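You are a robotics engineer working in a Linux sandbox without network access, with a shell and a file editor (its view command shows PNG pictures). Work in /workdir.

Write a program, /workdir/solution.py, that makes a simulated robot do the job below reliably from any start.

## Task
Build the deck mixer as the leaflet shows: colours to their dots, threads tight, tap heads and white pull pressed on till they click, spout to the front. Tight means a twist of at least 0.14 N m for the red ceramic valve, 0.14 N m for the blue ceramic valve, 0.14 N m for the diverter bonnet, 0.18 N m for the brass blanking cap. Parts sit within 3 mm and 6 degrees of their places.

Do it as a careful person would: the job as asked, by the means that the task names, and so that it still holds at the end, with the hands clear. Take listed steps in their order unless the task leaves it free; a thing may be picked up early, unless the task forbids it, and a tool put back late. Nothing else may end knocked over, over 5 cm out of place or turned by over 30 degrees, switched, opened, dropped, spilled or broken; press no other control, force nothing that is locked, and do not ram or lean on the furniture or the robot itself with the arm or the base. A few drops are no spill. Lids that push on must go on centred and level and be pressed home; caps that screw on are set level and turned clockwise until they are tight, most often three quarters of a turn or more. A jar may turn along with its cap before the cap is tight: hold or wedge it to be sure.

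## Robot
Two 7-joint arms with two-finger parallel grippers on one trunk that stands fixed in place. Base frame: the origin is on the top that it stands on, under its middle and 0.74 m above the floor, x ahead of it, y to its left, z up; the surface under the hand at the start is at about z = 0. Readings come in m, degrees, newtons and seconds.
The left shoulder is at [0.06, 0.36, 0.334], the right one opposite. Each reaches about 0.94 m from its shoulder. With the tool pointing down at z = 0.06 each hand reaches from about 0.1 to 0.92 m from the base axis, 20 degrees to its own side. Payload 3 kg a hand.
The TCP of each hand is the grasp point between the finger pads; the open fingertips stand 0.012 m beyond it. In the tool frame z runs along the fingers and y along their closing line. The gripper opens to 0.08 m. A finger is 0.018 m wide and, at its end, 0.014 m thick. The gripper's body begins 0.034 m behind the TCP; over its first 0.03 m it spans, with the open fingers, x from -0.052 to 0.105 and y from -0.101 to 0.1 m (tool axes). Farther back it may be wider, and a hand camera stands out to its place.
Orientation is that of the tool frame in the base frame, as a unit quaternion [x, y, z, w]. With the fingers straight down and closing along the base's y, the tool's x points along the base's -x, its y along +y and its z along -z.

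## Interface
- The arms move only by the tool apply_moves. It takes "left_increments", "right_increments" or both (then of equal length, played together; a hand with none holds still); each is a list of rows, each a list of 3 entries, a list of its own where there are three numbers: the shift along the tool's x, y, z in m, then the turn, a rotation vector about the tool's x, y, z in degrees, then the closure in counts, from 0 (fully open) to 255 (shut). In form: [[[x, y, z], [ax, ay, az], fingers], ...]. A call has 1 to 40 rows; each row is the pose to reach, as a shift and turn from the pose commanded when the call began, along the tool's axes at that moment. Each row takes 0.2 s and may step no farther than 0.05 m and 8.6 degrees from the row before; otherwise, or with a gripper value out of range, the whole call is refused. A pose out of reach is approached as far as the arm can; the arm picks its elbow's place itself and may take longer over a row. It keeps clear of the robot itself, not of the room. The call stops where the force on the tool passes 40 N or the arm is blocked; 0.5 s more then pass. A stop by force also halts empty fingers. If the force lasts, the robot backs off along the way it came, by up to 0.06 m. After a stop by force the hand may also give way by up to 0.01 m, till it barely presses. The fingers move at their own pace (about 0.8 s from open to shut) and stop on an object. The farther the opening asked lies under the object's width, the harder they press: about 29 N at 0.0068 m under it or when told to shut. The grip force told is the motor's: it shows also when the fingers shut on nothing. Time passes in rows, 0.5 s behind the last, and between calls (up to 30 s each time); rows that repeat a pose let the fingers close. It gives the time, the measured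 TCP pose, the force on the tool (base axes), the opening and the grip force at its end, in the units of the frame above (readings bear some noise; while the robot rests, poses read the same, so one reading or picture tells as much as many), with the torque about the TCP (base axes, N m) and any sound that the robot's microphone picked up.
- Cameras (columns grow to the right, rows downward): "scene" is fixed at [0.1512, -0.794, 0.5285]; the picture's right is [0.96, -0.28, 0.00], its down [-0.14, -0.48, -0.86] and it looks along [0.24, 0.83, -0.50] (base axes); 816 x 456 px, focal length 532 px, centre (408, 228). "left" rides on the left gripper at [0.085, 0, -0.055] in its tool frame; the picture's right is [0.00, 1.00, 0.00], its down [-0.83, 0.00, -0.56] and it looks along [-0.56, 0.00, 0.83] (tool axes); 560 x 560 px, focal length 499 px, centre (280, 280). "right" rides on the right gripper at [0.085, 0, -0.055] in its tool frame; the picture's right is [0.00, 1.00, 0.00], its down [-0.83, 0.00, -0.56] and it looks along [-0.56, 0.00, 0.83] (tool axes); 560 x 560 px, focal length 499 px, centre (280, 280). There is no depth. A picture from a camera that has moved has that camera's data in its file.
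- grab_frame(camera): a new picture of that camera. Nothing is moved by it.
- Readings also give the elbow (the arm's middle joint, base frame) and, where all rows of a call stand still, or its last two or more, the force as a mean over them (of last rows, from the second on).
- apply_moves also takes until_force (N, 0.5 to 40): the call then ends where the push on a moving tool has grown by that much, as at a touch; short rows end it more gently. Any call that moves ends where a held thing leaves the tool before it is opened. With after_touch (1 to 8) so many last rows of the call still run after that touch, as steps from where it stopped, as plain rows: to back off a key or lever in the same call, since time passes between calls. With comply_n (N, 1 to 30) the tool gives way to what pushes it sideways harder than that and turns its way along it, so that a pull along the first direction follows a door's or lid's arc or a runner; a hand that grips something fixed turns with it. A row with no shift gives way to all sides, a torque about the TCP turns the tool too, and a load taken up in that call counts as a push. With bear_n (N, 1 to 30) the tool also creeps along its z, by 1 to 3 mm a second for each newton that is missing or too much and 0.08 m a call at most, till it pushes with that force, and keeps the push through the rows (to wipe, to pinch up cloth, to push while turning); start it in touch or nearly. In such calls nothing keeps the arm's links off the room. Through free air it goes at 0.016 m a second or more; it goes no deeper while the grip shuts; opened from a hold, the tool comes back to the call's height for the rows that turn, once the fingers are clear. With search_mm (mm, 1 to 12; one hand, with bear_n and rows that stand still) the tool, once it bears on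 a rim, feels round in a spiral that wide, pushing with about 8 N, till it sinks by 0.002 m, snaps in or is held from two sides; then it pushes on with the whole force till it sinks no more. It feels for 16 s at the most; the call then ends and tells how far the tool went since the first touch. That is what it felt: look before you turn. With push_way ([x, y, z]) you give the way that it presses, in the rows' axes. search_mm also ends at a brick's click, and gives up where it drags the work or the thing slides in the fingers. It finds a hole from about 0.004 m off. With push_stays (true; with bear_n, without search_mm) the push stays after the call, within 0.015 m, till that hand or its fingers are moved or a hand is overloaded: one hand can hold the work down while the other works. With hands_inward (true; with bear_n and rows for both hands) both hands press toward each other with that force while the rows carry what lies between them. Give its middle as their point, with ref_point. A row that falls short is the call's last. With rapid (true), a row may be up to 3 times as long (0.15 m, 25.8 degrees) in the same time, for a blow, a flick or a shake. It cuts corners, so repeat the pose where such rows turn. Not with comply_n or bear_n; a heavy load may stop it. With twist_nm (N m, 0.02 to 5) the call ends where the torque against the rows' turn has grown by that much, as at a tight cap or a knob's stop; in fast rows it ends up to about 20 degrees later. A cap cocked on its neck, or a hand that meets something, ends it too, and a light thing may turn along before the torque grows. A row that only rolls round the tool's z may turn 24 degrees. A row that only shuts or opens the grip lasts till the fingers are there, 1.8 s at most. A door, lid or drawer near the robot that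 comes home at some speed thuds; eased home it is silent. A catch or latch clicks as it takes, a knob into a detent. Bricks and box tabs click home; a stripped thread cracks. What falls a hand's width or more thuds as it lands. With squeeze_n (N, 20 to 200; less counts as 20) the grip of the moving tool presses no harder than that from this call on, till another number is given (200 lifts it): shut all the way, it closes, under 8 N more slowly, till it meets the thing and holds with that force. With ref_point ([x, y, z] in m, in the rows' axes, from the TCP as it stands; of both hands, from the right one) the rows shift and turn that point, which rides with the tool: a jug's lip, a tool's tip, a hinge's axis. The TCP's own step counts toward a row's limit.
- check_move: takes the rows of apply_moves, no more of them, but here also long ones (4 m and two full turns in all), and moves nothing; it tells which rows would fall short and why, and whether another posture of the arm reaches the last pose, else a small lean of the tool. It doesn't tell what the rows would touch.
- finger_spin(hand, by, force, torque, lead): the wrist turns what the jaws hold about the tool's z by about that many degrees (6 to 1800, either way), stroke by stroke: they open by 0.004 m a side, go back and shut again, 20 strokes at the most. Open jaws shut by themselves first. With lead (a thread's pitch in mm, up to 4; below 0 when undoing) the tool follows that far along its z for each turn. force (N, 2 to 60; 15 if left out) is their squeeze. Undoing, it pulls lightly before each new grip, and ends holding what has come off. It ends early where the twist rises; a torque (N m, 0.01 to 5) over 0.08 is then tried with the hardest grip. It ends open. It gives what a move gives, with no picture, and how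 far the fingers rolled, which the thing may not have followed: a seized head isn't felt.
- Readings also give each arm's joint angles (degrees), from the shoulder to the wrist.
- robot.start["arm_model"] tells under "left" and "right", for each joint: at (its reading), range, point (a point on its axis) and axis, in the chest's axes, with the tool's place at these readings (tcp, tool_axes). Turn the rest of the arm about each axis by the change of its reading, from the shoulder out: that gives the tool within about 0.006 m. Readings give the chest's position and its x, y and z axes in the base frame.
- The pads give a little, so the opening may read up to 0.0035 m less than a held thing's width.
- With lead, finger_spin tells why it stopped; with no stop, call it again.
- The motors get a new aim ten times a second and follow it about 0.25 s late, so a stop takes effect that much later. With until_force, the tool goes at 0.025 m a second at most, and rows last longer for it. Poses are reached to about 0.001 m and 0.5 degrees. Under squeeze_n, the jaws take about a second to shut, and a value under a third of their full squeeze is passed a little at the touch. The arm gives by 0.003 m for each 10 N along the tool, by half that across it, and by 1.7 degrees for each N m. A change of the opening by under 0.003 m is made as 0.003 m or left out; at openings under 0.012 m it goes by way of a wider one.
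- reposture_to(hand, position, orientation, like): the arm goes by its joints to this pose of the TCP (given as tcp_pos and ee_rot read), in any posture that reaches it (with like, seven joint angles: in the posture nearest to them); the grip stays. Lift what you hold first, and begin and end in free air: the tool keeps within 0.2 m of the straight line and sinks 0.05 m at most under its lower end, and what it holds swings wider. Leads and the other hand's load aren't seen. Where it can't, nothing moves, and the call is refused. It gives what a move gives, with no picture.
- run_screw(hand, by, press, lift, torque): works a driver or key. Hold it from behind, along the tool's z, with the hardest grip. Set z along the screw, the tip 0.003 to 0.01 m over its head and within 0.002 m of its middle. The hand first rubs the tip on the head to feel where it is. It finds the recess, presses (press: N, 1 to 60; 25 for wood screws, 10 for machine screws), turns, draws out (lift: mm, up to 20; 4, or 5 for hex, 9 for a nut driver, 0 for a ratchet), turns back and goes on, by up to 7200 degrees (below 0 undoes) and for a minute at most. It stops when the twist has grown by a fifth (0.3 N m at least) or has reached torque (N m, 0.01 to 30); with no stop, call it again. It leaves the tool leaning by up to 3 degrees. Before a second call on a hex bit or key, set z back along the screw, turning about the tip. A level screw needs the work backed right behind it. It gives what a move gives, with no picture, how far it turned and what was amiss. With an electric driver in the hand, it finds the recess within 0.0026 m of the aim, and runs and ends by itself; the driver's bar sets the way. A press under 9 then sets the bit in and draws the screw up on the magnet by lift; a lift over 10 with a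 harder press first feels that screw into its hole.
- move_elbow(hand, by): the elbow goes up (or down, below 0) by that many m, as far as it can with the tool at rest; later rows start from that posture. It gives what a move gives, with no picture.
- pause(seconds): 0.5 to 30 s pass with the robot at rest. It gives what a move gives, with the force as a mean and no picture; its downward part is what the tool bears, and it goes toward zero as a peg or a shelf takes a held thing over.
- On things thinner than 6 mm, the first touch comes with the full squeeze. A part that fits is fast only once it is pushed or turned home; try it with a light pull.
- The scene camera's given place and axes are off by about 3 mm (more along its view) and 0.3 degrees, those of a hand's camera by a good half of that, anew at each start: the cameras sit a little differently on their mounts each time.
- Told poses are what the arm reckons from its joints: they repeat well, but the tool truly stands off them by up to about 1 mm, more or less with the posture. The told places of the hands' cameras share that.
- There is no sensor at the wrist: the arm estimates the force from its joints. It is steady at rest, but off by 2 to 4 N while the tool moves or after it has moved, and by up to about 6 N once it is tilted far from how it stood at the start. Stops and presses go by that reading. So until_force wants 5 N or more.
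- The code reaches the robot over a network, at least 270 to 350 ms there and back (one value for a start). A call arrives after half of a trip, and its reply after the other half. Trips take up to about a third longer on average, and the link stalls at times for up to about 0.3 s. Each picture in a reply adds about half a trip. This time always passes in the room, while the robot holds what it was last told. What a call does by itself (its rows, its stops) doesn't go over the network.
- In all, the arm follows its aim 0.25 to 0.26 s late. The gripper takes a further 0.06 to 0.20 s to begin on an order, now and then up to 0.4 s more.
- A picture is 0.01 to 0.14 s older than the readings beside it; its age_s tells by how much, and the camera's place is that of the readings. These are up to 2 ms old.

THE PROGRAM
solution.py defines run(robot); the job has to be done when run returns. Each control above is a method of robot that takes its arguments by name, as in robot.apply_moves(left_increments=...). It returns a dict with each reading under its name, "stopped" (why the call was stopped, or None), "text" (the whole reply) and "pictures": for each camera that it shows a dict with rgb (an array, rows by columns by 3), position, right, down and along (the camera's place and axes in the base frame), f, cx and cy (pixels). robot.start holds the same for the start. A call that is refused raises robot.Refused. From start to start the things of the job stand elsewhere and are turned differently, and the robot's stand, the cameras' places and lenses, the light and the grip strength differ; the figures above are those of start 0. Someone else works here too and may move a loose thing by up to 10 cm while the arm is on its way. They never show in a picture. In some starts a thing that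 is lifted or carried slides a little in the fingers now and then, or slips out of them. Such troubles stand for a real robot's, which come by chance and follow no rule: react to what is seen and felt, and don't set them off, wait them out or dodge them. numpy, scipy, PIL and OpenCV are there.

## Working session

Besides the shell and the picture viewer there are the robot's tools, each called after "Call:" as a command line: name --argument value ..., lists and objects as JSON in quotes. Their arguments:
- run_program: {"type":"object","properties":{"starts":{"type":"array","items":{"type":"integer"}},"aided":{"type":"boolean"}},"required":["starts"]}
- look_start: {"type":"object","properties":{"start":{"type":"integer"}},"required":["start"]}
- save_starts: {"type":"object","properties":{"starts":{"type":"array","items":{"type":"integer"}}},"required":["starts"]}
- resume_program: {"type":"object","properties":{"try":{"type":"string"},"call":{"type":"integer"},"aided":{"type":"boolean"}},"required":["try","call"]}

Start 0 reads:
clock: 0.0
left_tcp_pos: [0.5546, 0.2386, 0.2751]
left_ee_rot: [0.0, 1.0, 0.0, 0.0]
left_wrist_force: [0.2, 0.0, -0.1]
left_ft_torque: [-0.01, 0.02, 0.01]
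left_width: 0.08
left_gripper_force: 0.0
left_joint angles: [8.9, -2.6, 4.9, 130.6, 0.3, 52.0, 13.6]
left_elbow: [0.1261, 0.3429, 0.653]
right_tcp_pos: [0.5841, -0.2026, 0.3116]
right_ee_rot: [0.0, 1.0, 0.0, 0.0]
right_wrist_force: [0.0, -0.1, 0.1]
right_ft_torque: [0.01, 0.01, 0.0]
right_width: 0.08
right_gripper_force: 0.0
right_joint angles: [11.9, 1.1, 4.8, 120.3, -0.1, 58.7, 16.8]
right_elbow: [0.1449, -0.335, 0.6479]
chest position: [-0.0, 0.0001, 0.3338]
chest axes: [[1.0, 0.0, 0.0], [0.0, 1.0, 0.0], [0.0, 0.0, 1.0]]
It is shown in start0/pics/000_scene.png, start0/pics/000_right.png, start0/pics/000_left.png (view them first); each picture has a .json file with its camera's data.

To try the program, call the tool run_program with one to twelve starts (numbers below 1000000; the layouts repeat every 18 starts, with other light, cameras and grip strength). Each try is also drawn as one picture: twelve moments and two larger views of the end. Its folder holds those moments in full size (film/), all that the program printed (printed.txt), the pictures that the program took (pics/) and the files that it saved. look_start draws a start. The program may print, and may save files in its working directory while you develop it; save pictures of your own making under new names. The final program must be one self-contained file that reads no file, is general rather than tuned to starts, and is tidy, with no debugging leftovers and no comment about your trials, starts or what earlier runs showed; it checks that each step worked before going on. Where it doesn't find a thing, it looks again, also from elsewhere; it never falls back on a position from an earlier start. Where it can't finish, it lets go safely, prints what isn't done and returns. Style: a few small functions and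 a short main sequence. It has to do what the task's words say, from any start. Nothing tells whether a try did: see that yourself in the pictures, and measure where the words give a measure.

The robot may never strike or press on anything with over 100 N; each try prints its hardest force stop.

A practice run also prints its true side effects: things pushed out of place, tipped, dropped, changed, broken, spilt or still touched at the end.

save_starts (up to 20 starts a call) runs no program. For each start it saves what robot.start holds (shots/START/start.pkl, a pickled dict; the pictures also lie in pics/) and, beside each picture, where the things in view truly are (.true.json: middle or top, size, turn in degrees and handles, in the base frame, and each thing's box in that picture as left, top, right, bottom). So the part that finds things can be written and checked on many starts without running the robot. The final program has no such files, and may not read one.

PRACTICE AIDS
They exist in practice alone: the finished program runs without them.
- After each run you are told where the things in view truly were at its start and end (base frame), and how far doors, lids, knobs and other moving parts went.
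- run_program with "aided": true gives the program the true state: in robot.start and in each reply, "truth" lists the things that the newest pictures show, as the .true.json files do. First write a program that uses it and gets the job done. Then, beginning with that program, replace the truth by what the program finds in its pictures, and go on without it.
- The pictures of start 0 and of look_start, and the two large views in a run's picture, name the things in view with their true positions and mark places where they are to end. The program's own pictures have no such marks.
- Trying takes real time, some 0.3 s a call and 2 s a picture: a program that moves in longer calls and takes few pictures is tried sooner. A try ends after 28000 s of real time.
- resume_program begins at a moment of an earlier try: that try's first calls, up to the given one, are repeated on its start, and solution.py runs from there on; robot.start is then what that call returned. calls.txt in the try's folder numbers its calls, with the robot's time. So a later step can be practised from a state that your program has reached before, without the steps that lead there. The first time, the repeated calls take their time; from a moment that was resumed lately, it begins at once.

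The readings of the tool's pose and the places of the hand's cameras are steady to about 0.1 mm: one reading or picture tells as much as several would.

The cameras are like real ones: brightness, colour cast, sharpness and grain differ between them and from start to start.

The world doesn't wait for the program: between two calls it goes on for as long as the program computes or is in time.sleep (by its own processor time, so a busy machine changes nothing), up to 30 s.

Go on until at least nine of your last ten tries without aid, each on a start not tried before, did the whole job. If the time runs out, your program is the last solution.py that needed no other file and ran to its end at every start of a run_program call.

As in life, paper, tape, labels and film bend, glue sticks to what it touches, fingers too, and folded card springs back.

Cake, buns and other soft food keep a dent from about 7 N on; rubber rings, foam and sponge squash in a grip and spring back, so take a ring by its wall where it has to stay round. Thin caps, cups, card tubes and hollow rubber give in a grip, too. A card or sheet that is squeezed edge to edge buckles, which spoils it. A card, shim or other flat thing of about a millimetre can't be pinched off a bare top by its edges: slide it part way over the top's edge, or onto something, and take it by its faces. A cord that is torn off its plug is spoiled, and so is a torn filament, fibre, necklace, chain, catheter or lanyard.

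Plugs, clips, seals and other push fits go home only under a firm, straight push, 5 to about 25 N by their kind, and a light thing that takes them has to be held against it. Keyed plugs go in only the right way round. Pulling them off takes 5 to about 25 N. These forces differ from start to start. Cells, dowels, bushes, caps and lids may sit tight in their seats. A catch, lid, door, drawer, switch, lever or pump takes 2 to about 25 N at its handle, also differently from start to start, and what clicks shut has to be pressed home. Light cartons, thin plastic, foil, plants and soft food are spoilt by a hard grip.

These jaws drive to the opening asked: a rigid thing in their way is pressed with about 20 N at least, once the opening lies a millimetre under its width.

```bash
cd /workdir; ls -laR . | head -50; cat start0/pics/*.json; nproc; free -g; python3 -c "import cv2, scipy, numpy; print(cv2.__version__, scipy.__version__, numpy.__version__)"; python3 --version
```

```text
.:
total 16
drwxr-xr-x  4 agent agent 4096 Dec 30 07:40 .
drwxr-xr-x 22 root  root  4096 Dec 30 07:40 ..
drwxr-xr-x  2 agent agent 4096 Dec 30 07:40 pics
drwxr-xr-x  3 agent agent 4096 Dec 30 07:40 start0

./pics:
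total 8
drwxr-xr-x 2 agent agent 4096 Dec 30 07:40 .
drwxr-xr-x 4 agent agent 4096 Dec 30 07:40 ..

./start0:
total 12
drwxr-xr-x 3 agent agent 4096 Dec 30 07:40 .
drwxr-xr-x 4 agent agent 4096 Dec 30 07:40 ..
drwxr-xr-x 2 agent agent 4096 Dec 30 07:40 pics

./start0/pics:
total 1272
drwxr-xr-x 2 agent agent   4096 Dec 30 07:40 .
drwxr-xr-x 3 agent agent   4096 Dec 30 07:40 ..
-rw-r--r-- 1 agent agent    190 Jan  1  1970 000_left.json
-rw-r--r-- 1 agent agent 294268 Jan  1  1970 000_left.png
-rw-r--r-- 1 agent agent    195 Jan  1  1970 000_right.json
-rw-r--r-- 1 agent agent 408137 Jan  1  1970 000_right.png
-rw-r--r-- 1 agent agent    197 Jan  1  1970 000_scene.json
-rw-r--r-- 1 agent agent 574290 Jan  1  1970 000_scene.png
{"position": [0.4702, 0.2384, 0.33], "right": [0.0009, 1.0, 0.0007], "down": [0.8274, -0.0011, 0.5616], "along": [0.5616, 0.0, -0.8274], "f": 498.7, "cx": 280.0, "cy": 280.0, "age_s": 0.036}{"position": [0.4991, -0.2025, 0.3674], "right": [-0.0004, 1.0, -0.0004], "down": [0.8281, 0.0005, 0.5607], "along": [0.5607, -0.0, -0.8281], "f": 498.7, "cx": 280.0, "cy": 280.0, "age_s": 0.039}{"position": [0.1512, -0.794, 0.5285], "right": [0.9607, -0.2777, 0.0], "down": [-0.1399, -0.484, -0.8638], "along": [0.2399, 0.8299, -0.5038], "f": 531.6, "cx": 408.0, "cy": 228.0, "age_s": 0.022}2
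               total        used        free      shared  buff/cache   available
Mem:               3           0           3           0           0           3
Swap:              0           0           0
4.12.0 1.16.1 2.3.5
Python 3.13.15
```

View /workdir/start0/pics/000_scene.png

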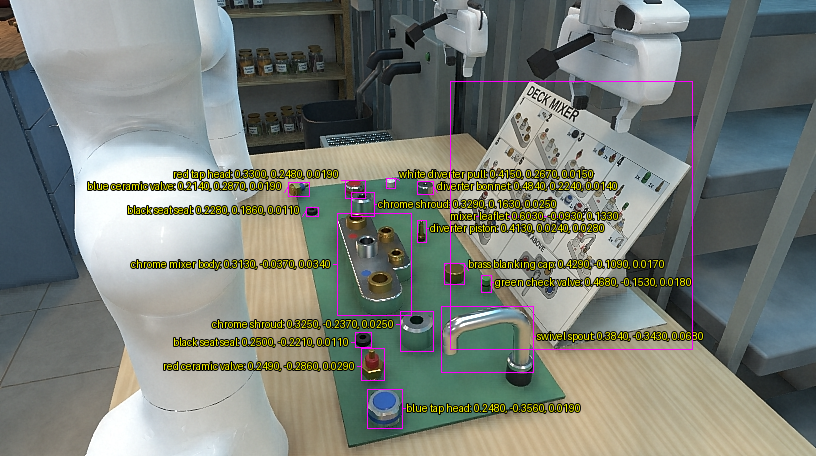

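View /workdir/start0/pics/000_right.png

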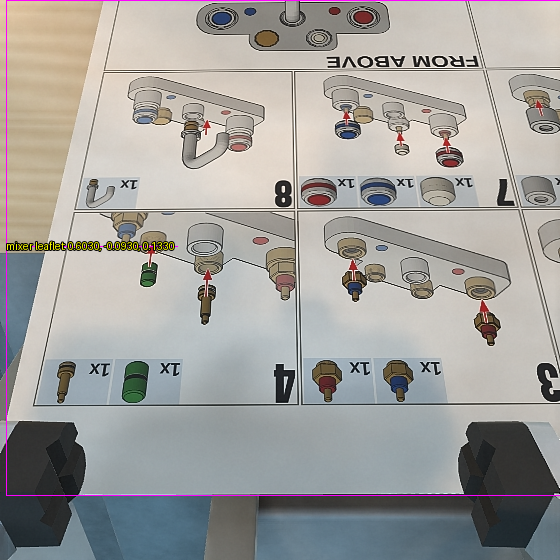

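View /workdir/start0/pics/000_left.png

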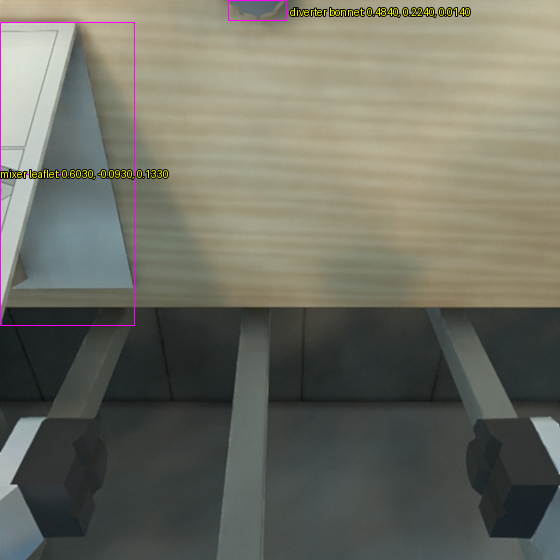

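Call:
save_starts --starts '[0,1,2,3,4,5,6,7,8,9,10,11,12,13,14,15,16,17]'

```text
shots/0: start.pkl, pics/000_scene.true.json, pics/000_right.true.json, pics/000_left.true.json
shots/1: start.pkl, pics/000_scene.true.json, pics/000_right.true.json, pics/000_left.true.json
shots/2: start.pkl, pics/000_scene.true.json, pics/000_right.true.json, pics/000_left.true.json
shots/3: start.pkl, pics/000_scene.true.json, pics/000_right.true.json, pics/000_left.true.json
shots/4: start.pkl, pics/000_scene.true.json, pics/000_right.true.json, pics/000_left.true.json
shots/5: start.pkl, pics/000_scene.true.json, pics/000_right.true.json, pics/000_left.true.json
shots/6: start.pkl, pics/000_scene.true.json, pics/000_right.true.json, pics/000_left.true.json
shots/7: start.pkl, pics/000_scene.true.json, pics/000_right.true.json, pics/000_left.true.json
shots/8: start.pkl, pics/000_scene.true.json, pics/000_right.true.json, pics/000_left.true.json
shots/9: start.pkl, pics/000_scene.true.json, pics/000_right.true.json, pics/000_left.true.json
shots/10: start.pkl, pics/000_scene.true.json, pics/000_right.true.json, pics/000_left.true.json
shots/11: start.pkl, pics/000_scene.true.json, pics/000_right.true.json, pics/000_left.true.json
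shots/12: start.pkl, pics/000_scene.true.json, pics/000_right.true.json, pics/000_left.true.json
shots/13: start.pkl, pics/000_scene.true.json, pics/000_right.true.json, pics/000_left.true.json
shots/14: start.pkl, pics/000_scene.true.json, pics/000_right.true.json, pics/000_left.true.json
shots/15: start.pkl, pics/000_scene.true.json, pics/000_right.true.json, pics/000_left.true.json
shots/16: start.pkl, pics/000_scene.true.json, pics/000_right.true.json, pics/000_left.true.json
shots/17: start.pkl, pics/000_scene.true.json, pics/000_right.true.json, pics/000_left.true.json
```

```bash
cd /workdir; cat shots/0/pics/000_scene.true.json; echo; ls -la shots/0 shots/0/pics; python3 -c "
import pickle
d=pickle.load(open('shots/0/start.pkl','rb'))
for k,v in d.items():
    if k=='pictures':
        for c,p in v.items(): print(c,{a:(b if a!='rgb' else b.shape) for a,b in p.items()})
    else: print(k,':',v)
"
```

```text
{"time_s": 0.0, "things": [{"name": "chrome mixer body", "centre": [0.313, -0.037, 0.034], "size": [0.27, 0.099, 0.055], "yaw": -91.0, "tilt": 0, "foot_top_z": [0.006, 0.061], "box": [337, 213, 411, 315]}, {"name": "black seat seal", "centre": [0.228, 0.186, 0.011], "size": [0.022, 0.022, 0.01], "yaw": 30.0, "tilt": 0, "foot_top_z": [0.006, 0.016], "box": [306, 207, 318, 216]}, {"name": "chrome shroud", "centre": [0.329, 0.163, 0.025], "size": [0.046, 0.046, 0.037], "yaw": -91.0, "tilt": 0, "foot_top_z": [0.006, 0.043], "box": [351, 192, 374, 216]}, {"name": "black seat seal", "centre": [0.25, -0.221, 0.011], "size": [0.022, 0.022, 0.01], "yaw": -91.0, "tilt": 0, "foot_top_z": [0.006, 0.016], "box": [355, 332, 371, 347]}, {"name": "chrome shroud", "centre": [0.325, -0.237, 0.025], "size": [0.046, 0.046, 0.037], "yaw": -91.0, "tilt": 0, "foot_top_z": [0.006,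 0.043], "box": [400, 311, 433, 351]}, {"name": "diverter piston", "centre": [0.413, 0.024, 0.028], "size": [0.016, 0.016, 0.043], "yaw": 55.0, "tilt": 0, "foot_top_z": [0.006, 0.049], "box": [417, 220, 426, 242]}, {"name": "green check valve", "centre": [0.468, -0.153, 0.018], "size": [0.015, 0.015, 0.024], "yaw": 166.0, "tilt": 0, "foot_top_z": [0.006, 0.03], "box": [481, 275, 491, 292]}, {"name": "swivel spout", "centre": [0.384, -0.343, 0.068], "size": [0.032, 0.124, 0.129], "yaw": -91.0, "tilt": 3, "foot_top_z": [0.0, 0.137], "box": [441, 306, 533, 372]}, {"name": "red ceramic valve", "centre": [0.249, -0.286, 0.029], "size": [0.031, 0.027, 0.045], "yaw": -91.0, "tilt": 0, "foot_top_z": [0.006, 0.051], "box": [361, 348, 384, 380]}, {"name": "red tap head", "centre": [0.33, 0.248, 0.019], "size": [0.042, 0.042, 0.026], "yaw": -91.0, "tilt": 0, "foot_top_z": [0.006, 0.032], "box": [345, 180, 365, 198]}, {"name": "blue ceramic valve", "centre": [0.214, 0.287, 0.019], "size": [0.031, 0.027, 0.045], "yaw": 116.0, "tilt": 90, "foot_top_z": [0.006, 0.033], "box": [288, 182, 309, 196]}, {"name": "blue tap head", "centre": [0.248, -0.356, 0.019], "size": [0.042, 0.042, 0.026], "yaw": -91.0, "tilt": 0, "foot_top_z": [0.006, 0.032], "box": [367, 389, 402, 428]}, {"name": "diverter bonnet", "centre": [0.484, 0.224, 0.014], "size": [0.036, 0.036, 0.016], "yaw": 77.0, "tilt": 0, "foot_top_z": [0.006, 0.022], "box": [417, 181, 433, 194]}, {"name": "white diverter pull", "centre": [0.415, 0.267, 0.015], "size": [0.022, 0.022, 0.018], "yaw": -91.0, "tilt": 0, "foot_top_z": [0.006, 0.024], "box": [386, 178, 395, 188]}, {"name": "brass blanking cap", "centre": [0.429, -0.109, 0.017], "size": [0.034, 0.034, 0.021], "yaw": 95.0, "tilt": 0, "foot_top_z": [0.006, 0.027], "box": [444, 263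, 464, 284]}, {"name": "mixer leaflet", "centre": [0.603, -0.093, 0.133], "size": [0.42, 0.193, 0.265], "yaw": -90.0, "tilt": 0, "foot_top_z": [0.0, 0.265], "box": [450, 81, 692, 349]}]}
shots/0:
total 2948
drwxr-xr-x  3 agent agent    4096 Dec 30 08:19 .
drwxr-xr-x 20 agent agent    4096 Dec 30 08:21 ..
drwxr-xr-x  2 agent agent    4096 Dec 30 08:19 pics
-rw-r--r--  1 agent agent 3002532 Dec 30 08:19 start.pkl

shots/0/pics:
total 1304
drwxr-xr-x 2 agent agent   4096 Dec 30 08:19 .
drwxr-xr-x 3 agent agent   4096 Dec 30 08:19 ..
-rw-r--r-- 1 agent agent    190 Jan  1  1970 000_left.json
-rw-r--r-- 1 agent agent 313050 Jan  1  1970 000_left.png
-rw-r--r-- 1 agent agent   2444 Jan  1  1970 000_left.true.json
-rw-r--r-- 1 agent agent    195 Jan  1  1970 000_right.json
-rw-r--r-- 1 agent agent 419234 Jan  1  1970 000_right.png
-rw-r--r-- 1 agent agent   2417 Jan  1  1970 000_right.true.json
-rw-r--r-- 1 agent agent    197 Jan  1  1970 000_scene.json
-rw-r--r-- 1 agent agent 563651 Jan  1  1970 000_scene.png
-rw-r--r-- 1 agent agent   2855 Jan  1  1970 000_scene.true.json
stopped : None
text : clock: 0.0
left_tcp_pos: [0.5546, 0.2386, 0.2751]
left_ee_rot: [0.0, 1.0, 0.0, 0.0]
left_wrist_force: [0.2, 0.0, -0.1]
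left_ft_torque: [-0.01, 0.02, 0.01]
left_width: 0.08
left_gripper_force: 0.0
left_joint angles: [8.9, -2.6, 4.9, 130.6, 0.3, 52.0, 13.6]
left_elbow: [0.1261, 0.3429, 0.653]
right_tcp_pos: [0.5841, -0.2026, 0.3116]
right_ee_rot: [0.0, 1.0, 0.0, 0.0]
right_wrist_force: [0.0, -0.1, 0.1]
right_ft_torque: [0.01, 0.01, 0.0]
right_width: 0.08
right_gripper_force: 0.0
right_joint angles: [11.9, 1.1, 4.8, 120.3, -0.1, 58.7, 16.8]
right_elbow: [0.1449, -0.335, 0.6479]
chest position: [-0.0, 0.0001, 0.3338]
chest axes: [[1.0, 0.0, 0.0], [0.0, 1.0, 0.0], [0.0, 0.0, 1.0]]
clock : 0.0
left_tcp_pos : [0.5546, 0.2386, 0.2751]
left_ee_rot : [0.0, 1.0, 0.0, 0.0]
left_wrist_force : [0.2, 0.0, -0.1]
left_ft_torque : [-0.01, 0.02, 0.01]
left_width : 0.08
left_gripper_force : 0.0
left_joint angles : [8.9, -2.6, 4.9, 130.6, 0.3, 52.0, 13.6]
left_elbow : [0.1261, 0.3429, 0.653]
right_tcp_pos : [0.5841, -0.2026, 0.3116]
right_ee_rot : [0.0, 1.0, 0.0, 0.0]
right_wrist_force : [0.0, -0.1, 0.1]
right_ft_torque : [0.01, 0.01, 0.0]
right_width : 0.08
right_gripper_force : 0.0
right_joint angles : [11.9, 1.1, 4.8, 120.3, -0.1, 58.7, 16.8]
right_elbow : [0.1449, -0.335, 0.6479]
chest position : [-0.0, 0.0001, 0.3338]
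chest axes : [[1.0, 0.0, 0.0], [0.0, 1.0, 0.0], [0.0, 0.0, 1.0]]
scene {'position': array([ 0.1512, -0.794 ,  0.5285]), 'right': array([ 0.9607, -0.2777,  0.    ]), 'down': array([-0.1399, -0.484 , -0.8638]), 'along': array([ 0.2399,  0.8299, -0.5038]), 'f': 531.6, 'cx': 408.0, 'cy': 228.0, 'age_s': 0.022, 'rgb': (456, 816, 3)}
right {'position': array([ 0.4991, -0.2025,  0.3674]), 'right': array([-4.e-04,  1.e+00, -4.e-04]), 'down': array([8.281e-01, 5.000e-04, 5.607e-01]), 'along': array([ 0.5607, -0.    , -0.8281]), 'f': 498.7, 'cx': 280.0, 'cy': 280.0, 'age_s': 0.039, 'rgb': (560, 560, 3)}
left {'position': array([0.4702, 0.2384, 0.33  ]), 'right': array([9.e-04, 1.e+00, 7.e-04]), 'down': array([ 0.8274, -0.0011,  0.5616]), 'along': array([ 0.5616,  0.    , -0.8274]), 'f': 498.7, 'cx': 280.0, 'cy': 280.0, 'age_s': 0.036, 'rgb': (560, 560, 3)}
arm_model : {'left': {'at': [8.87, -2.63, 4.89, 130.64, 0.26, 51.96, 13.56], 'range': [[-164.0, 164.0], [-99.0, 99.0], [-164.0, 164.0], [6.0, 174.0], [-164.0, 164.0], [-33.0, 179.0], [-209.0, 119.0]], 'point': [[0.06, 0.36, 0.0], [0.06, 0.36, 0.0], [0.0456, 0.3622, 0.3157], [0.1257, 0.3426, 0.3195], [0.4691, 0.2593, 0.148], [0.4691, 0.2593, 0.148], [0.5547, 0.2386, 0.041]], 'axis': [[0.0, 0.0, -1.0], [0.1543, 0.988, 0.0], [0.0454, -0.0071, -0.9989], [0.2377, 0.9713, 0.0039], [-0.7659, 0.185, 0.6158], [0.235, 0.972, 0.0003], [-0.0005, -0.0002, 1.0]], 'slides': [False, False, False, False, False, False, False], 'tcp': [0.5547, 0.2386, -0.059], 'tool_axes': [[-1.0, 0.0005, -0.0005], [0.0005, 1.0, 0.0002], [0.0005, 0.0002, -1.0]]}, 'right': {'at': [11.93, 1.12, 4.81, 120.27, -0.12, 58.65, 16.77], 'range': [[-164.0, 164.0], [-99.0, 99.0], [-164.0, 164.0], [6.0, 174.0], [-164.0, 164.0], [-33.0, 179.0], [-209.0, 119.0]], 'point': [[0.06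, -0.36, 0.0], [0.06, -0.36, 0.0], [0.0661, -0.3587, 0.316], [0.1451, -0.335, 0.3144], [0.5, -0.228, 0.1848], [0.5, -0.228, 0.1848], [0.5842, -0.2026, 0.0777]], 'axis': [[0.0, 0.0, 1.0], [-0.2068, 0.9784, 0.0], [0.0192, 0.0041, 0.9998], [-0.288, 0.9576, 0.0016], [0.8172, 0.2467, -0.5209], [-0.2891, 0.9573, -0.0002], [-0.0006, -0.0004, -1.0]], 'slides': [False, False, False, False, False, False, False], 'tcp': [0.5842, -0.2026, -0.0223], 'tool_axes': [[-1.0, -0.0006, 0.0006], [-0.0006, 1.0, -0.0004], [-0.0006, -0.0004, -1.0]]}}
```

```bash
cd /workdir; pip list 2>/dev/null | head -60; python3 -c "
from PIL import Image
import numpy as np
ims=[Image.open(f'shots/{i}/pics/000_scene.png').convert('RGB') for i in range(18)]
for k in range(3):
    W=Image.new('RGB',(816*2,456*3))
    for j in range(6):
        W.paste(ims[k*6+j],((j%2)*816,(j//2)*456))
    W.save(f'/tmp/scenes{k}.png')
"
```

```text
(no output)
```

View /tmp/scenes0.png

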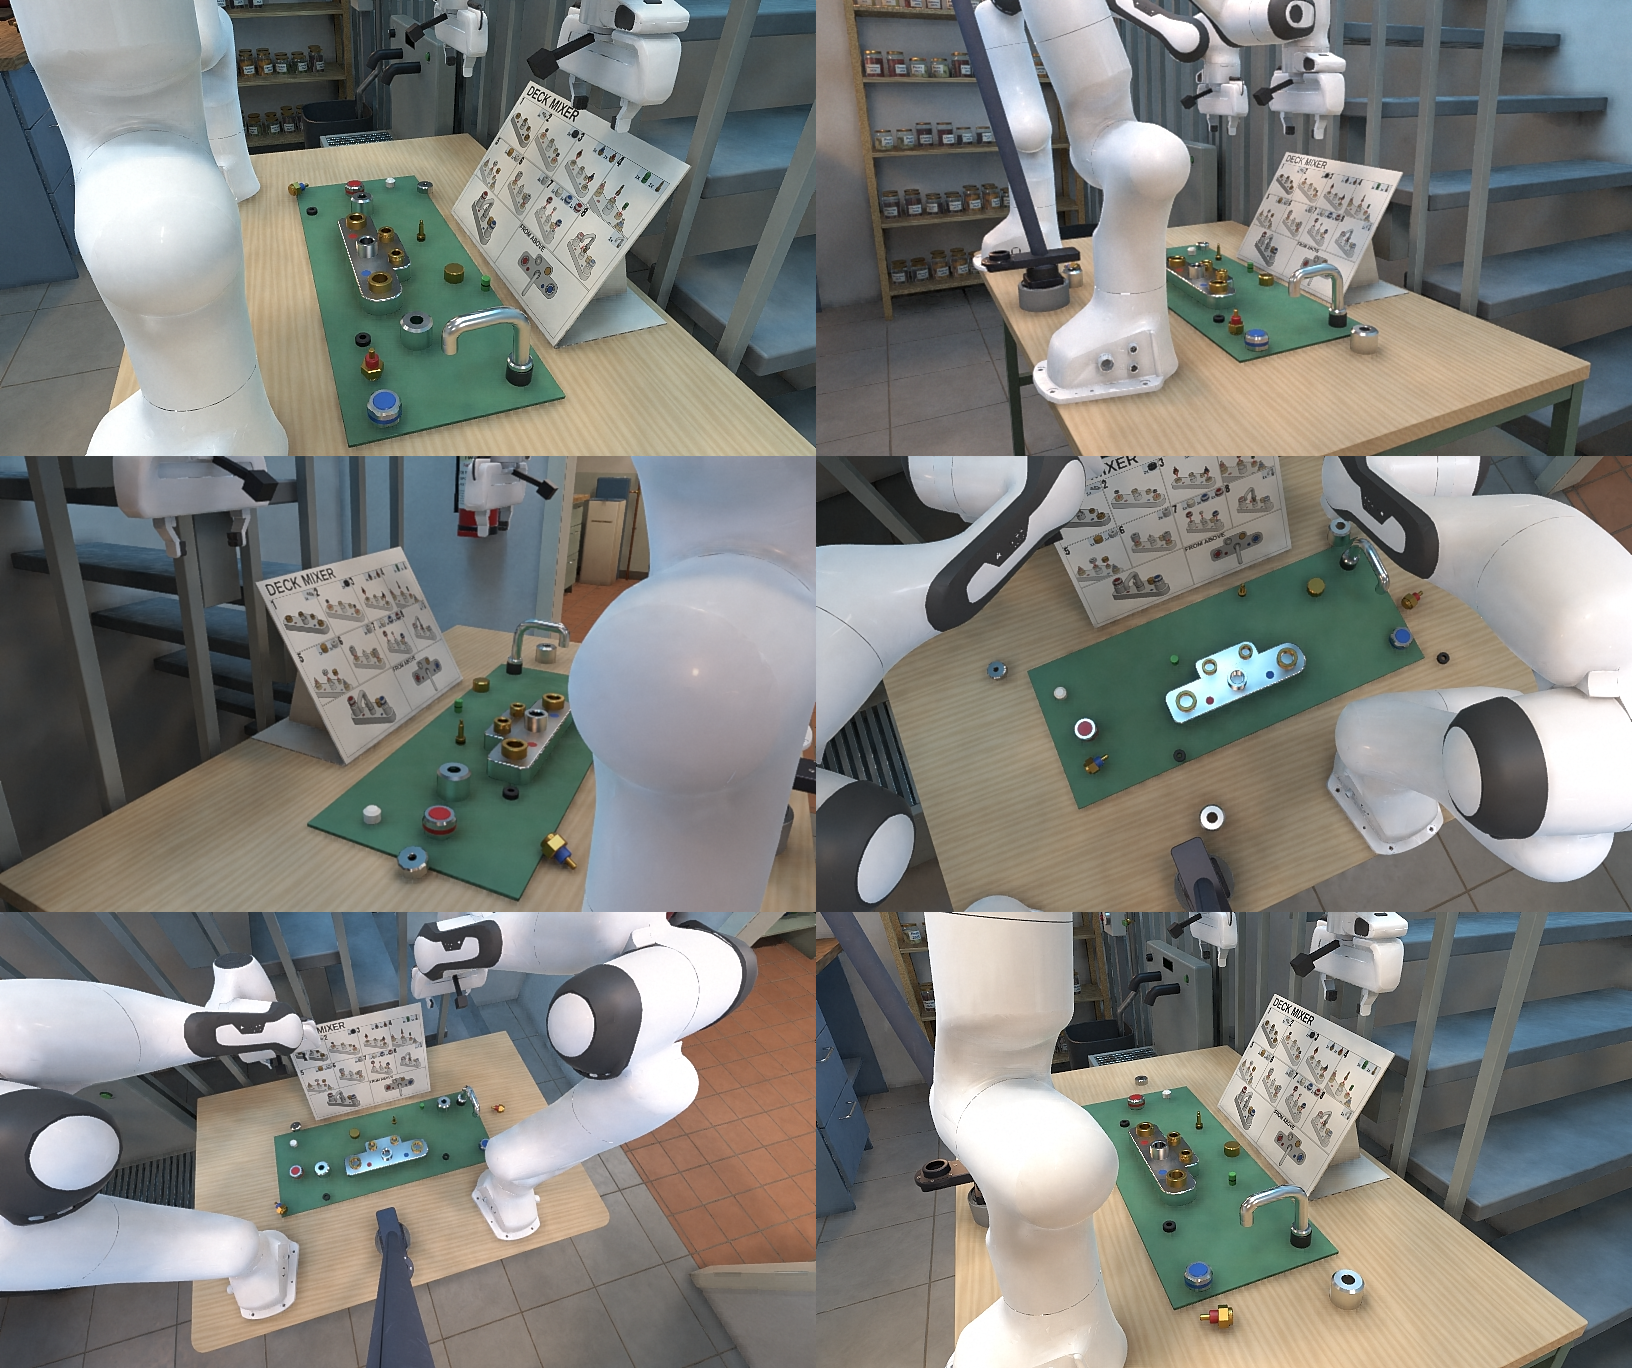

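```bash
cd /workdir; python3 -c "
import json
for i in range(18):
    d={}
    seen=[]
    for c in ['scene','left','right']:
        for t in json.load(open(f'shots/{i}/pics/000_{c}.true.json'))['things']:
            k=(t['name'],tuple(t['centre']))
            if k not in d: d[k]=t
    print('---',i,len(d))
    print('; '.join(f\"{t['name'].replace('ceramic ','').replace('diverter ','').replace('chrome ','')} {int(t['centre'][0]*1000)},{int(t['centre'][1]*1000)},{int(t['centre'][2]*1000)} y{int(t['yaw'])}\"+(f\" T{t['tilt']}\" if t['tilt'] else '') for k,t in sorted(d.items())))
"; python3 -c "
import importlib.metadata as m
print([d.metadata['Name'] for d in m.distributions()])"
```

```text
--- 0 16
black seat seal 228,186,11 y30; black seat seal 250,-221,11 y-91; blue valve 214,287,19 y116 T90; blue tap head 248,-356,19 y-91; brass blanking cap 429,-109,17 y95; mixer body 313,-37,34 y-91; shroud 325,-237,25 y-91; shroud 329,163,25 y-91; bonnet 484,224,14 y77; piston 413,24,28 y55; green check valve 468,-153,18 y166; mixer leaflet 603,-93,133 y-90; red valve 249,-286,29 y-91; red tap head 330,248,19 y-91; swivel spout 384,-343,68 y-91 T3; white pull 415,267,15 y-91
--- 1 15
black seat seal 263,-267,11 y-90; blue valve 104,183,13 y-152 T90; blue tap head 264,-402,19 y-90; brass blanking cap 458,-122,17 y-154; mixer body 323,-82,34 y-90; shroud 82,92,19 y80; shroud 429,-483,19 y-18; bonnet 467,215,14 y-88; piston 454,98,28 y134; green check valve 472,-29,18 y95; green parts board 352,-82,15 y-90; mixer leaflet 610,-95,133 y-90; red valve 264,-332,29 y-90; swivel spout 400,-386,68 y-90 T3; white pull 417,176,15 y40
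--- 2 14
black seat seal 275,72,11 y17; blue valve 179,167,12 y-106 T113; brass blanking cap 465,-269,17 y173; mixer body 314,-93,34 y-89; shroud 347,103,25 y-62; shroud 413,-522,19 y-168; bonnet 319,266,12 y9 T14; piston 401,-37,28 y119; green check valve 458,-149,18 y4; green parts board 343,-93,15 y-89; mixer leaflet 618,-100,133 y-90; red tap head 323,192,19 y-89; swivel spout 394,-397,68 y-89 T3; white pull 408,213,15 y-89
--- 3 16
black seat seal 190,-576,5 y2; black seat seal 220,-46,11 y-122; blue valve 267,93,19 y11 T90; blue tap head 255,-515,19 y-90; brass blanking cap 415,-415,17 y-90; mixer body 317,-195,34 y-90; shroud 95,-56,19 y87; shroud 502,-509,22 y-84 T9; bonnet 507,205,8 y17; piston 465,-281,28 y-125; green check valve 388,-107,18 y90; mixer leaflet 610,-202,133 y-90; red valve 319,-579,13 y14 T90; red tap head 330,90,19 y-90; swivel spout 391,-500,68 y-90 T3; white pull 415,110,15 y-90
--- 4 15
black seat seal 179,165,11 y-172; black seat seal 205,-230,11 y-90; blue valve 183,301,19 y126 T90; blue tap head 205,-365,19 y-90; brass blanking cap 365,39,17 y42; mixer body 266,-45,34 y-90; shroud 264,159,25 y33; shroud 389,-282,25 y15; bonnet 447,226,12 y116 T12; green parts board 295,-45,15 y-90; mixer leaflet 559,-50,133 y-89; red valve 328,-463,13 y151 T90; red tap head 280,240,19 y-90; swivel spout 341,-350,68 y-90 T3; white pull 385,240,15 y-176
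--- 5 15
black seat seal 255,-180,11 y-90; black seat seal 279,209,11 y57; blue tap head 255,-315,19 y-90; brass blanking cap 453,-5,17 y-75; mixer body 316,5,34 y-90; shroud 440,-425,19 y71; bonnet 384,436,8 y-112; piston 430,124,28 y-109; green check valve 407,-106,18 y81; green parts board 345,5,15 y-90; mixer leaflet 605,0,133 y-91; red valve 252,-389,13 y-111 T90; red tap head 330,290,19 y-90; swivel spout 391,-300,68 y-90 T3; white pull 415,310,15 y-90
--- 6 16
['opencv-python-headless', 'PyOpenGL', 'scipy', 'pillow', 'fsspec', 'numpy', 'absl-py', 'glfw', 'mujoco', 'etils', 'typing_extensions', 'importlib_resources', 'zipp']Traceback (most recent call last):
  File "<string>", line 11, in <module>
    print('; '.join(f"{t['name'].replace('ceramic ','').replace('diverter ','').replace('chrome ','')} {int(t['centre'][0]*1000)},{int(t['centre'][1]*1000)},{int(t['centre'][2]*1000)} y{int(t['yaw'])}"+(f" T{t['tilt']}" if t['tilt'] else '') for k,t in sorted(d.items())))
          ~~~~~~~~~^^^^^^^^^^^^^^^^^^^^^^^^^^^^^^^^^^^^^^^^^^^^^^^^^^^^^^^^^^^^^^^^^^^^^^^^^^^^^^^^^^^^^^^^^^^^^^^^^^^^^^^^^^^^^^^^^^^^^^^^^^^^^^^^^^^^^^^^^^^^^^^^^^^^^^^^^^^^^^^^^^^^^^^^^^^^^^^^^^^^^^^^^^^^^^^^^^^^^^^^^^^^^^^^^^^^^^^^^^^^^^^^^^^^^^^^^^^^^^^^^^^^^^^^^^^^
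  File "<string>", line 11, in <genexpr>
    print('; '.join(f"{t['name'].replace('ceramic ','').replace('diverter ','').replace('chrome ','')} {int(t['centre'][0]*1000)},{int(t['centre'][1]*1000)},{int(t['centre'][2]*1000)} y{int(t['yaw'])}"+(f" T{t['tilt']}" if t['tilt'] else '') for k,t in sorted(d.items())))
                                                                                                                                                                                              ~^^^^^^^
KeyError: 'yaw'
```

```bash
cd /workdir; mkdir -p dev; cat > dev/lst.py <<'E'
import json,sys
for i in range(18):
    d={}
    for c in ['scene','left','right']:
        for t in json.load(open(f'shots/{i}/pics/000_{c}.true.json'))['things']:
            k=(t['name'],tuple(t.get('centre',t.get('top',[0,0,0]))))
            if k not in d: d[k]=t
    print('---',i,len(d))
    o=[]
    for k,t in sorted(d.items()):
        if 'yaw' not in t: o.append(str(t)); continue
        o.append(f"{t['name'].replace('ceramic ','').replace('diverter ','').replace('chrome ','').replace('black seat ','').replace('brass blanking ','').replace('green ','').replace('mixer ','').replace('swivel ','')} {int(t['centre'][0]*1000)},{int(t['centre'][1]*1000)},{int(t['centre'][2]*1000)} y{int(t['yaw'])}"+(f" T{t['tilt']}" if t['tilt'] else ''))
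    if i>=6: print('; '.join(o))
E
python3 dev/lst.py
```

```text
--- 0 16
--- 1 15
--- 2 14
--- 3 16
--- 4 15
--- 5 15
--- 6 16
seal 123,235,5 y73; seal 205,-130,11 y-90; blue tap head 205,-265,19 y-90; {'name': 'boot dryer key', 'centre': [0.586, 0.79, 0.19], 'handles': [[0.582, 0.79, 0.19]], 'moves': 'slides', 'axis': [1.0, 0.0, 0.0], 'now': -0.0, 'shut_open': [0.0, 0.004], 'box': [183, 80, 192, 88]}; cap 409,-123,17 y-26; body 266,55,34 y-90; shroud 201,267,25 y179; shroud 280,-145,25 y-90; bonnet 461,326,8 y75; piston 325,223,28 y-15; check valve 382,91,18 y-147; leaflet 557,9,133 y-89; red valve 205,-195,29 y-90; red tap head 280,340,19 y-90; spout 341,-250,68 y-90 T3; white pull 365,360,15 y-90
--- 7 16
seal 255,-230,11 y-90; seal 255,165,11 y176; blue valve 265,227,19 y172 T90; blue tap head 255,-365,19 y-90; cap 403,59,17 y-39; body 316,-45,34 y-90; shroud 185,196,22 y-180 T9; shroud 330,-245,25 y-90; bonnet 468,227,14 y-81; piston 399,-171,28 y-7; check valve 482,42,18 y-158; leaflet 617,-67,133 y-90; red valve 298,-421,13 y-97 T90; red tap head 330,240,19 y-90; spout 391,-350,68 y-90 T3; white pull 415,260,15 y-90
--- 8 16
seal 165,52,5 y67; seal 255,-280,11 y-90; blue valve 255,155,29 y-90; blue tap head 255,-415,19 y-90; cap 441,-92,17 y-87; body 317,-95,34 y-90; shroud 314,129,25 y-6; shroud 362,-518,19 y51; bonnet 322,251,14 y-32; piston 390,-118,28 y16; check valve 478,-314,18 y76; leaflet 622,-72,133 y-90; red valve 255,-345,29 y-90; red tap head 330,190,19 y-90; spout 391,-400,68 y-90 T3; white pull 429,203,15 y141
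--- 9 14
seal 208,-594,5 y119; blue tap head 255,-515,19 y-90; cap 424,-243,17 y82; body 317,-195,34 y-90; shroud 399,-615,19 y93; bonnet 500,53,11 y55 T11; piston 441,-169,28 y-158; check valve 426,-288,18 y92; parts board 345,-195,15 y-90; leaflet 606,-224,133 y-92; red valve 310,-570,12 y-5 T111; red tap head 330,90,19 y-90; spout 391,-500,68 y-90 T3; white pull 400,120,15 y-124
--- 10 16
seal 227,-489,5 y85; blue valve 255,155,29 y-90; blue tap head 255,-415,19 y-90; cap 447,-286,17 y-54; body 316,-95,34 y-90; shroud 174,128,19 y-45; shroud 414,-508,19 y18; bonnet 407,316,8 y164; piston 397,-11,28 y161; check valve 412,-201,18 y79; parts board 345,-95,15 y-90; leaflet 616,-65,133 y-89; red valve 255,-345,29 y-90; red tap head 330,190,19 y-90; spout 391,-400,68 y-90 T3; white pull 415,210,15 y-90
--- 11 16
seal 255,-330,11 y-90; seal 327,48,11 y19; blue valve 251,171,19 y132 T90; blue tap head 255,-465,19 y-90; cap 430,-221,17 y-4; body 316,-145,34 y-90; shroud 330,-345,25 y-90; bonnet 481,122,14 y-100; piston 382,15,28 y20; check valve 422,-28,18 y-118; parts board 345,-145,15 y-90; leaflet 617,-100,133 y-90; red valve 320,-524,13 y180 T90; red tap head 330,140,19 y-90; spout 391,-450,68 y-90 T3; white pull 415,160,15 y-90
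--- 12 16
seal 164,127,11 y-123; seal 205,-230,11 y-90; blue valve 195,297,19 y-124 T90; blue tap head 205,-365,19 y-90; cap 401,-64,17 y-158; body 266,-45,34 y-90; shroud 227,140,25 y36; shroud 280,-245,25 y-90; bonnet 283,372,8 y-142; piston 431,-173,28 y-25; check valve 310,114,18 y18; leaflet 560,-45,133 y-90; red valve 205,-295,29 y-90; red tap head 280,240,19 y-90; spout 341,-350,68 y-90 T3; white pull 365,260,15 y-90
--- 13 15
seal 174,-580,5 y-136; seal 337,22,11 y108; blue tap head 255,-515,19 y-90; cap 436,-366,17 y-96; body 317,-195,34 y-90; shroud 383,-603,19 y-77; bonnet 476,163,12 y167 T13; piston 476,12,28 y-170; check valve 475,-89,18 y-153; parts board 345,-195,15 y-90; leaflet 612,-111,133 y-89; red valve 281,-590,13 y-86 T90; red tap head 330,90,19 y-90; spout 391,-500,68 y-90 T3; white pull 419,72,15 y-34
--- 14 16
seal 247,-293,5 y159; seal 260,270,11 y96; blue valve 257,420,19 y165 T90; blue tap head 255,-215,19 y-90; cap 412,28,17 y151; body 316,105,34 y-90; shroud 190,274,22 y64 T10; shroud 509,-232,19 y88; bonnet 434,513,8 y-150; piston 466,118,28 y155; check valve 441,-26,18 y-52; leaflet 614,87,133 y-92; red valve 255,-145,29 y-90; red tap head 330,390,19 y-90; spout 391,-200,68 y-90 T3; white pull 415,410,15 y-90
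--- 15 16
seal 240,96,11 y-44; seal 243,-289,11 y-90; blue valve 227,252,19 y164 T90; blue tap head 244,-424,19 y-90; cap 463,-203,17 y119; body 304,-104,34 y-90; shroud 320,78,25 y73; shroud 400,-509,19 y-64; bonnet 477,223,12 y-141 T16; piston 460,113,28 y-149; check valve 400,-156,18 y97; leaflet 611,-120,133 y-90; red valve 243,-354,29 y-90; red tap head 315,181,19 y-90; spout 380,-408,68 y-90 T3; white pull 400,202,15 y-90
--- 16 14
seal 187,-579,5 y-58; blue tap head 255,-515,19 y-90; cap 463,-162,17 y17; body 316,-195,34 y-90; shroud 352,-611,19 y-38; bonnet 440,233,8 y145; piston 472,-7,28 y109; check valve 404,-200,18 y-95; parts board 345,-195,15 y-90; leaflet 613,-198,133 y-93; red valve 255,-445,29 y-90; red tap head 330,90,19 y-90; spout 391,-500,68 y-90 T3; white pull 415,120,15 y-27
--- 17 16
seal 188,89,9 y62 T32; seal 249,-292,11 y-89; blue valve 197,191,19 y-107 T90; blue tap head 252,-427,19 y-89; cap 444,-59,17 y163; body 307,-106,34 y-89; shroud 317,94,25 y-89; shroud 494,-398,22 y94 T11; bonnet 327,344,8 y21; piston 501,11,15 y-101 T68; check valve 493,-300,7 y105 T90; leaflet 612,-41,133 y-87; red valve 251,-357,29 y-89; red tap head 315,179,19 y-89; spout 388,-409,68 y-89 T3; white pull 399,201,15 y-89
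```

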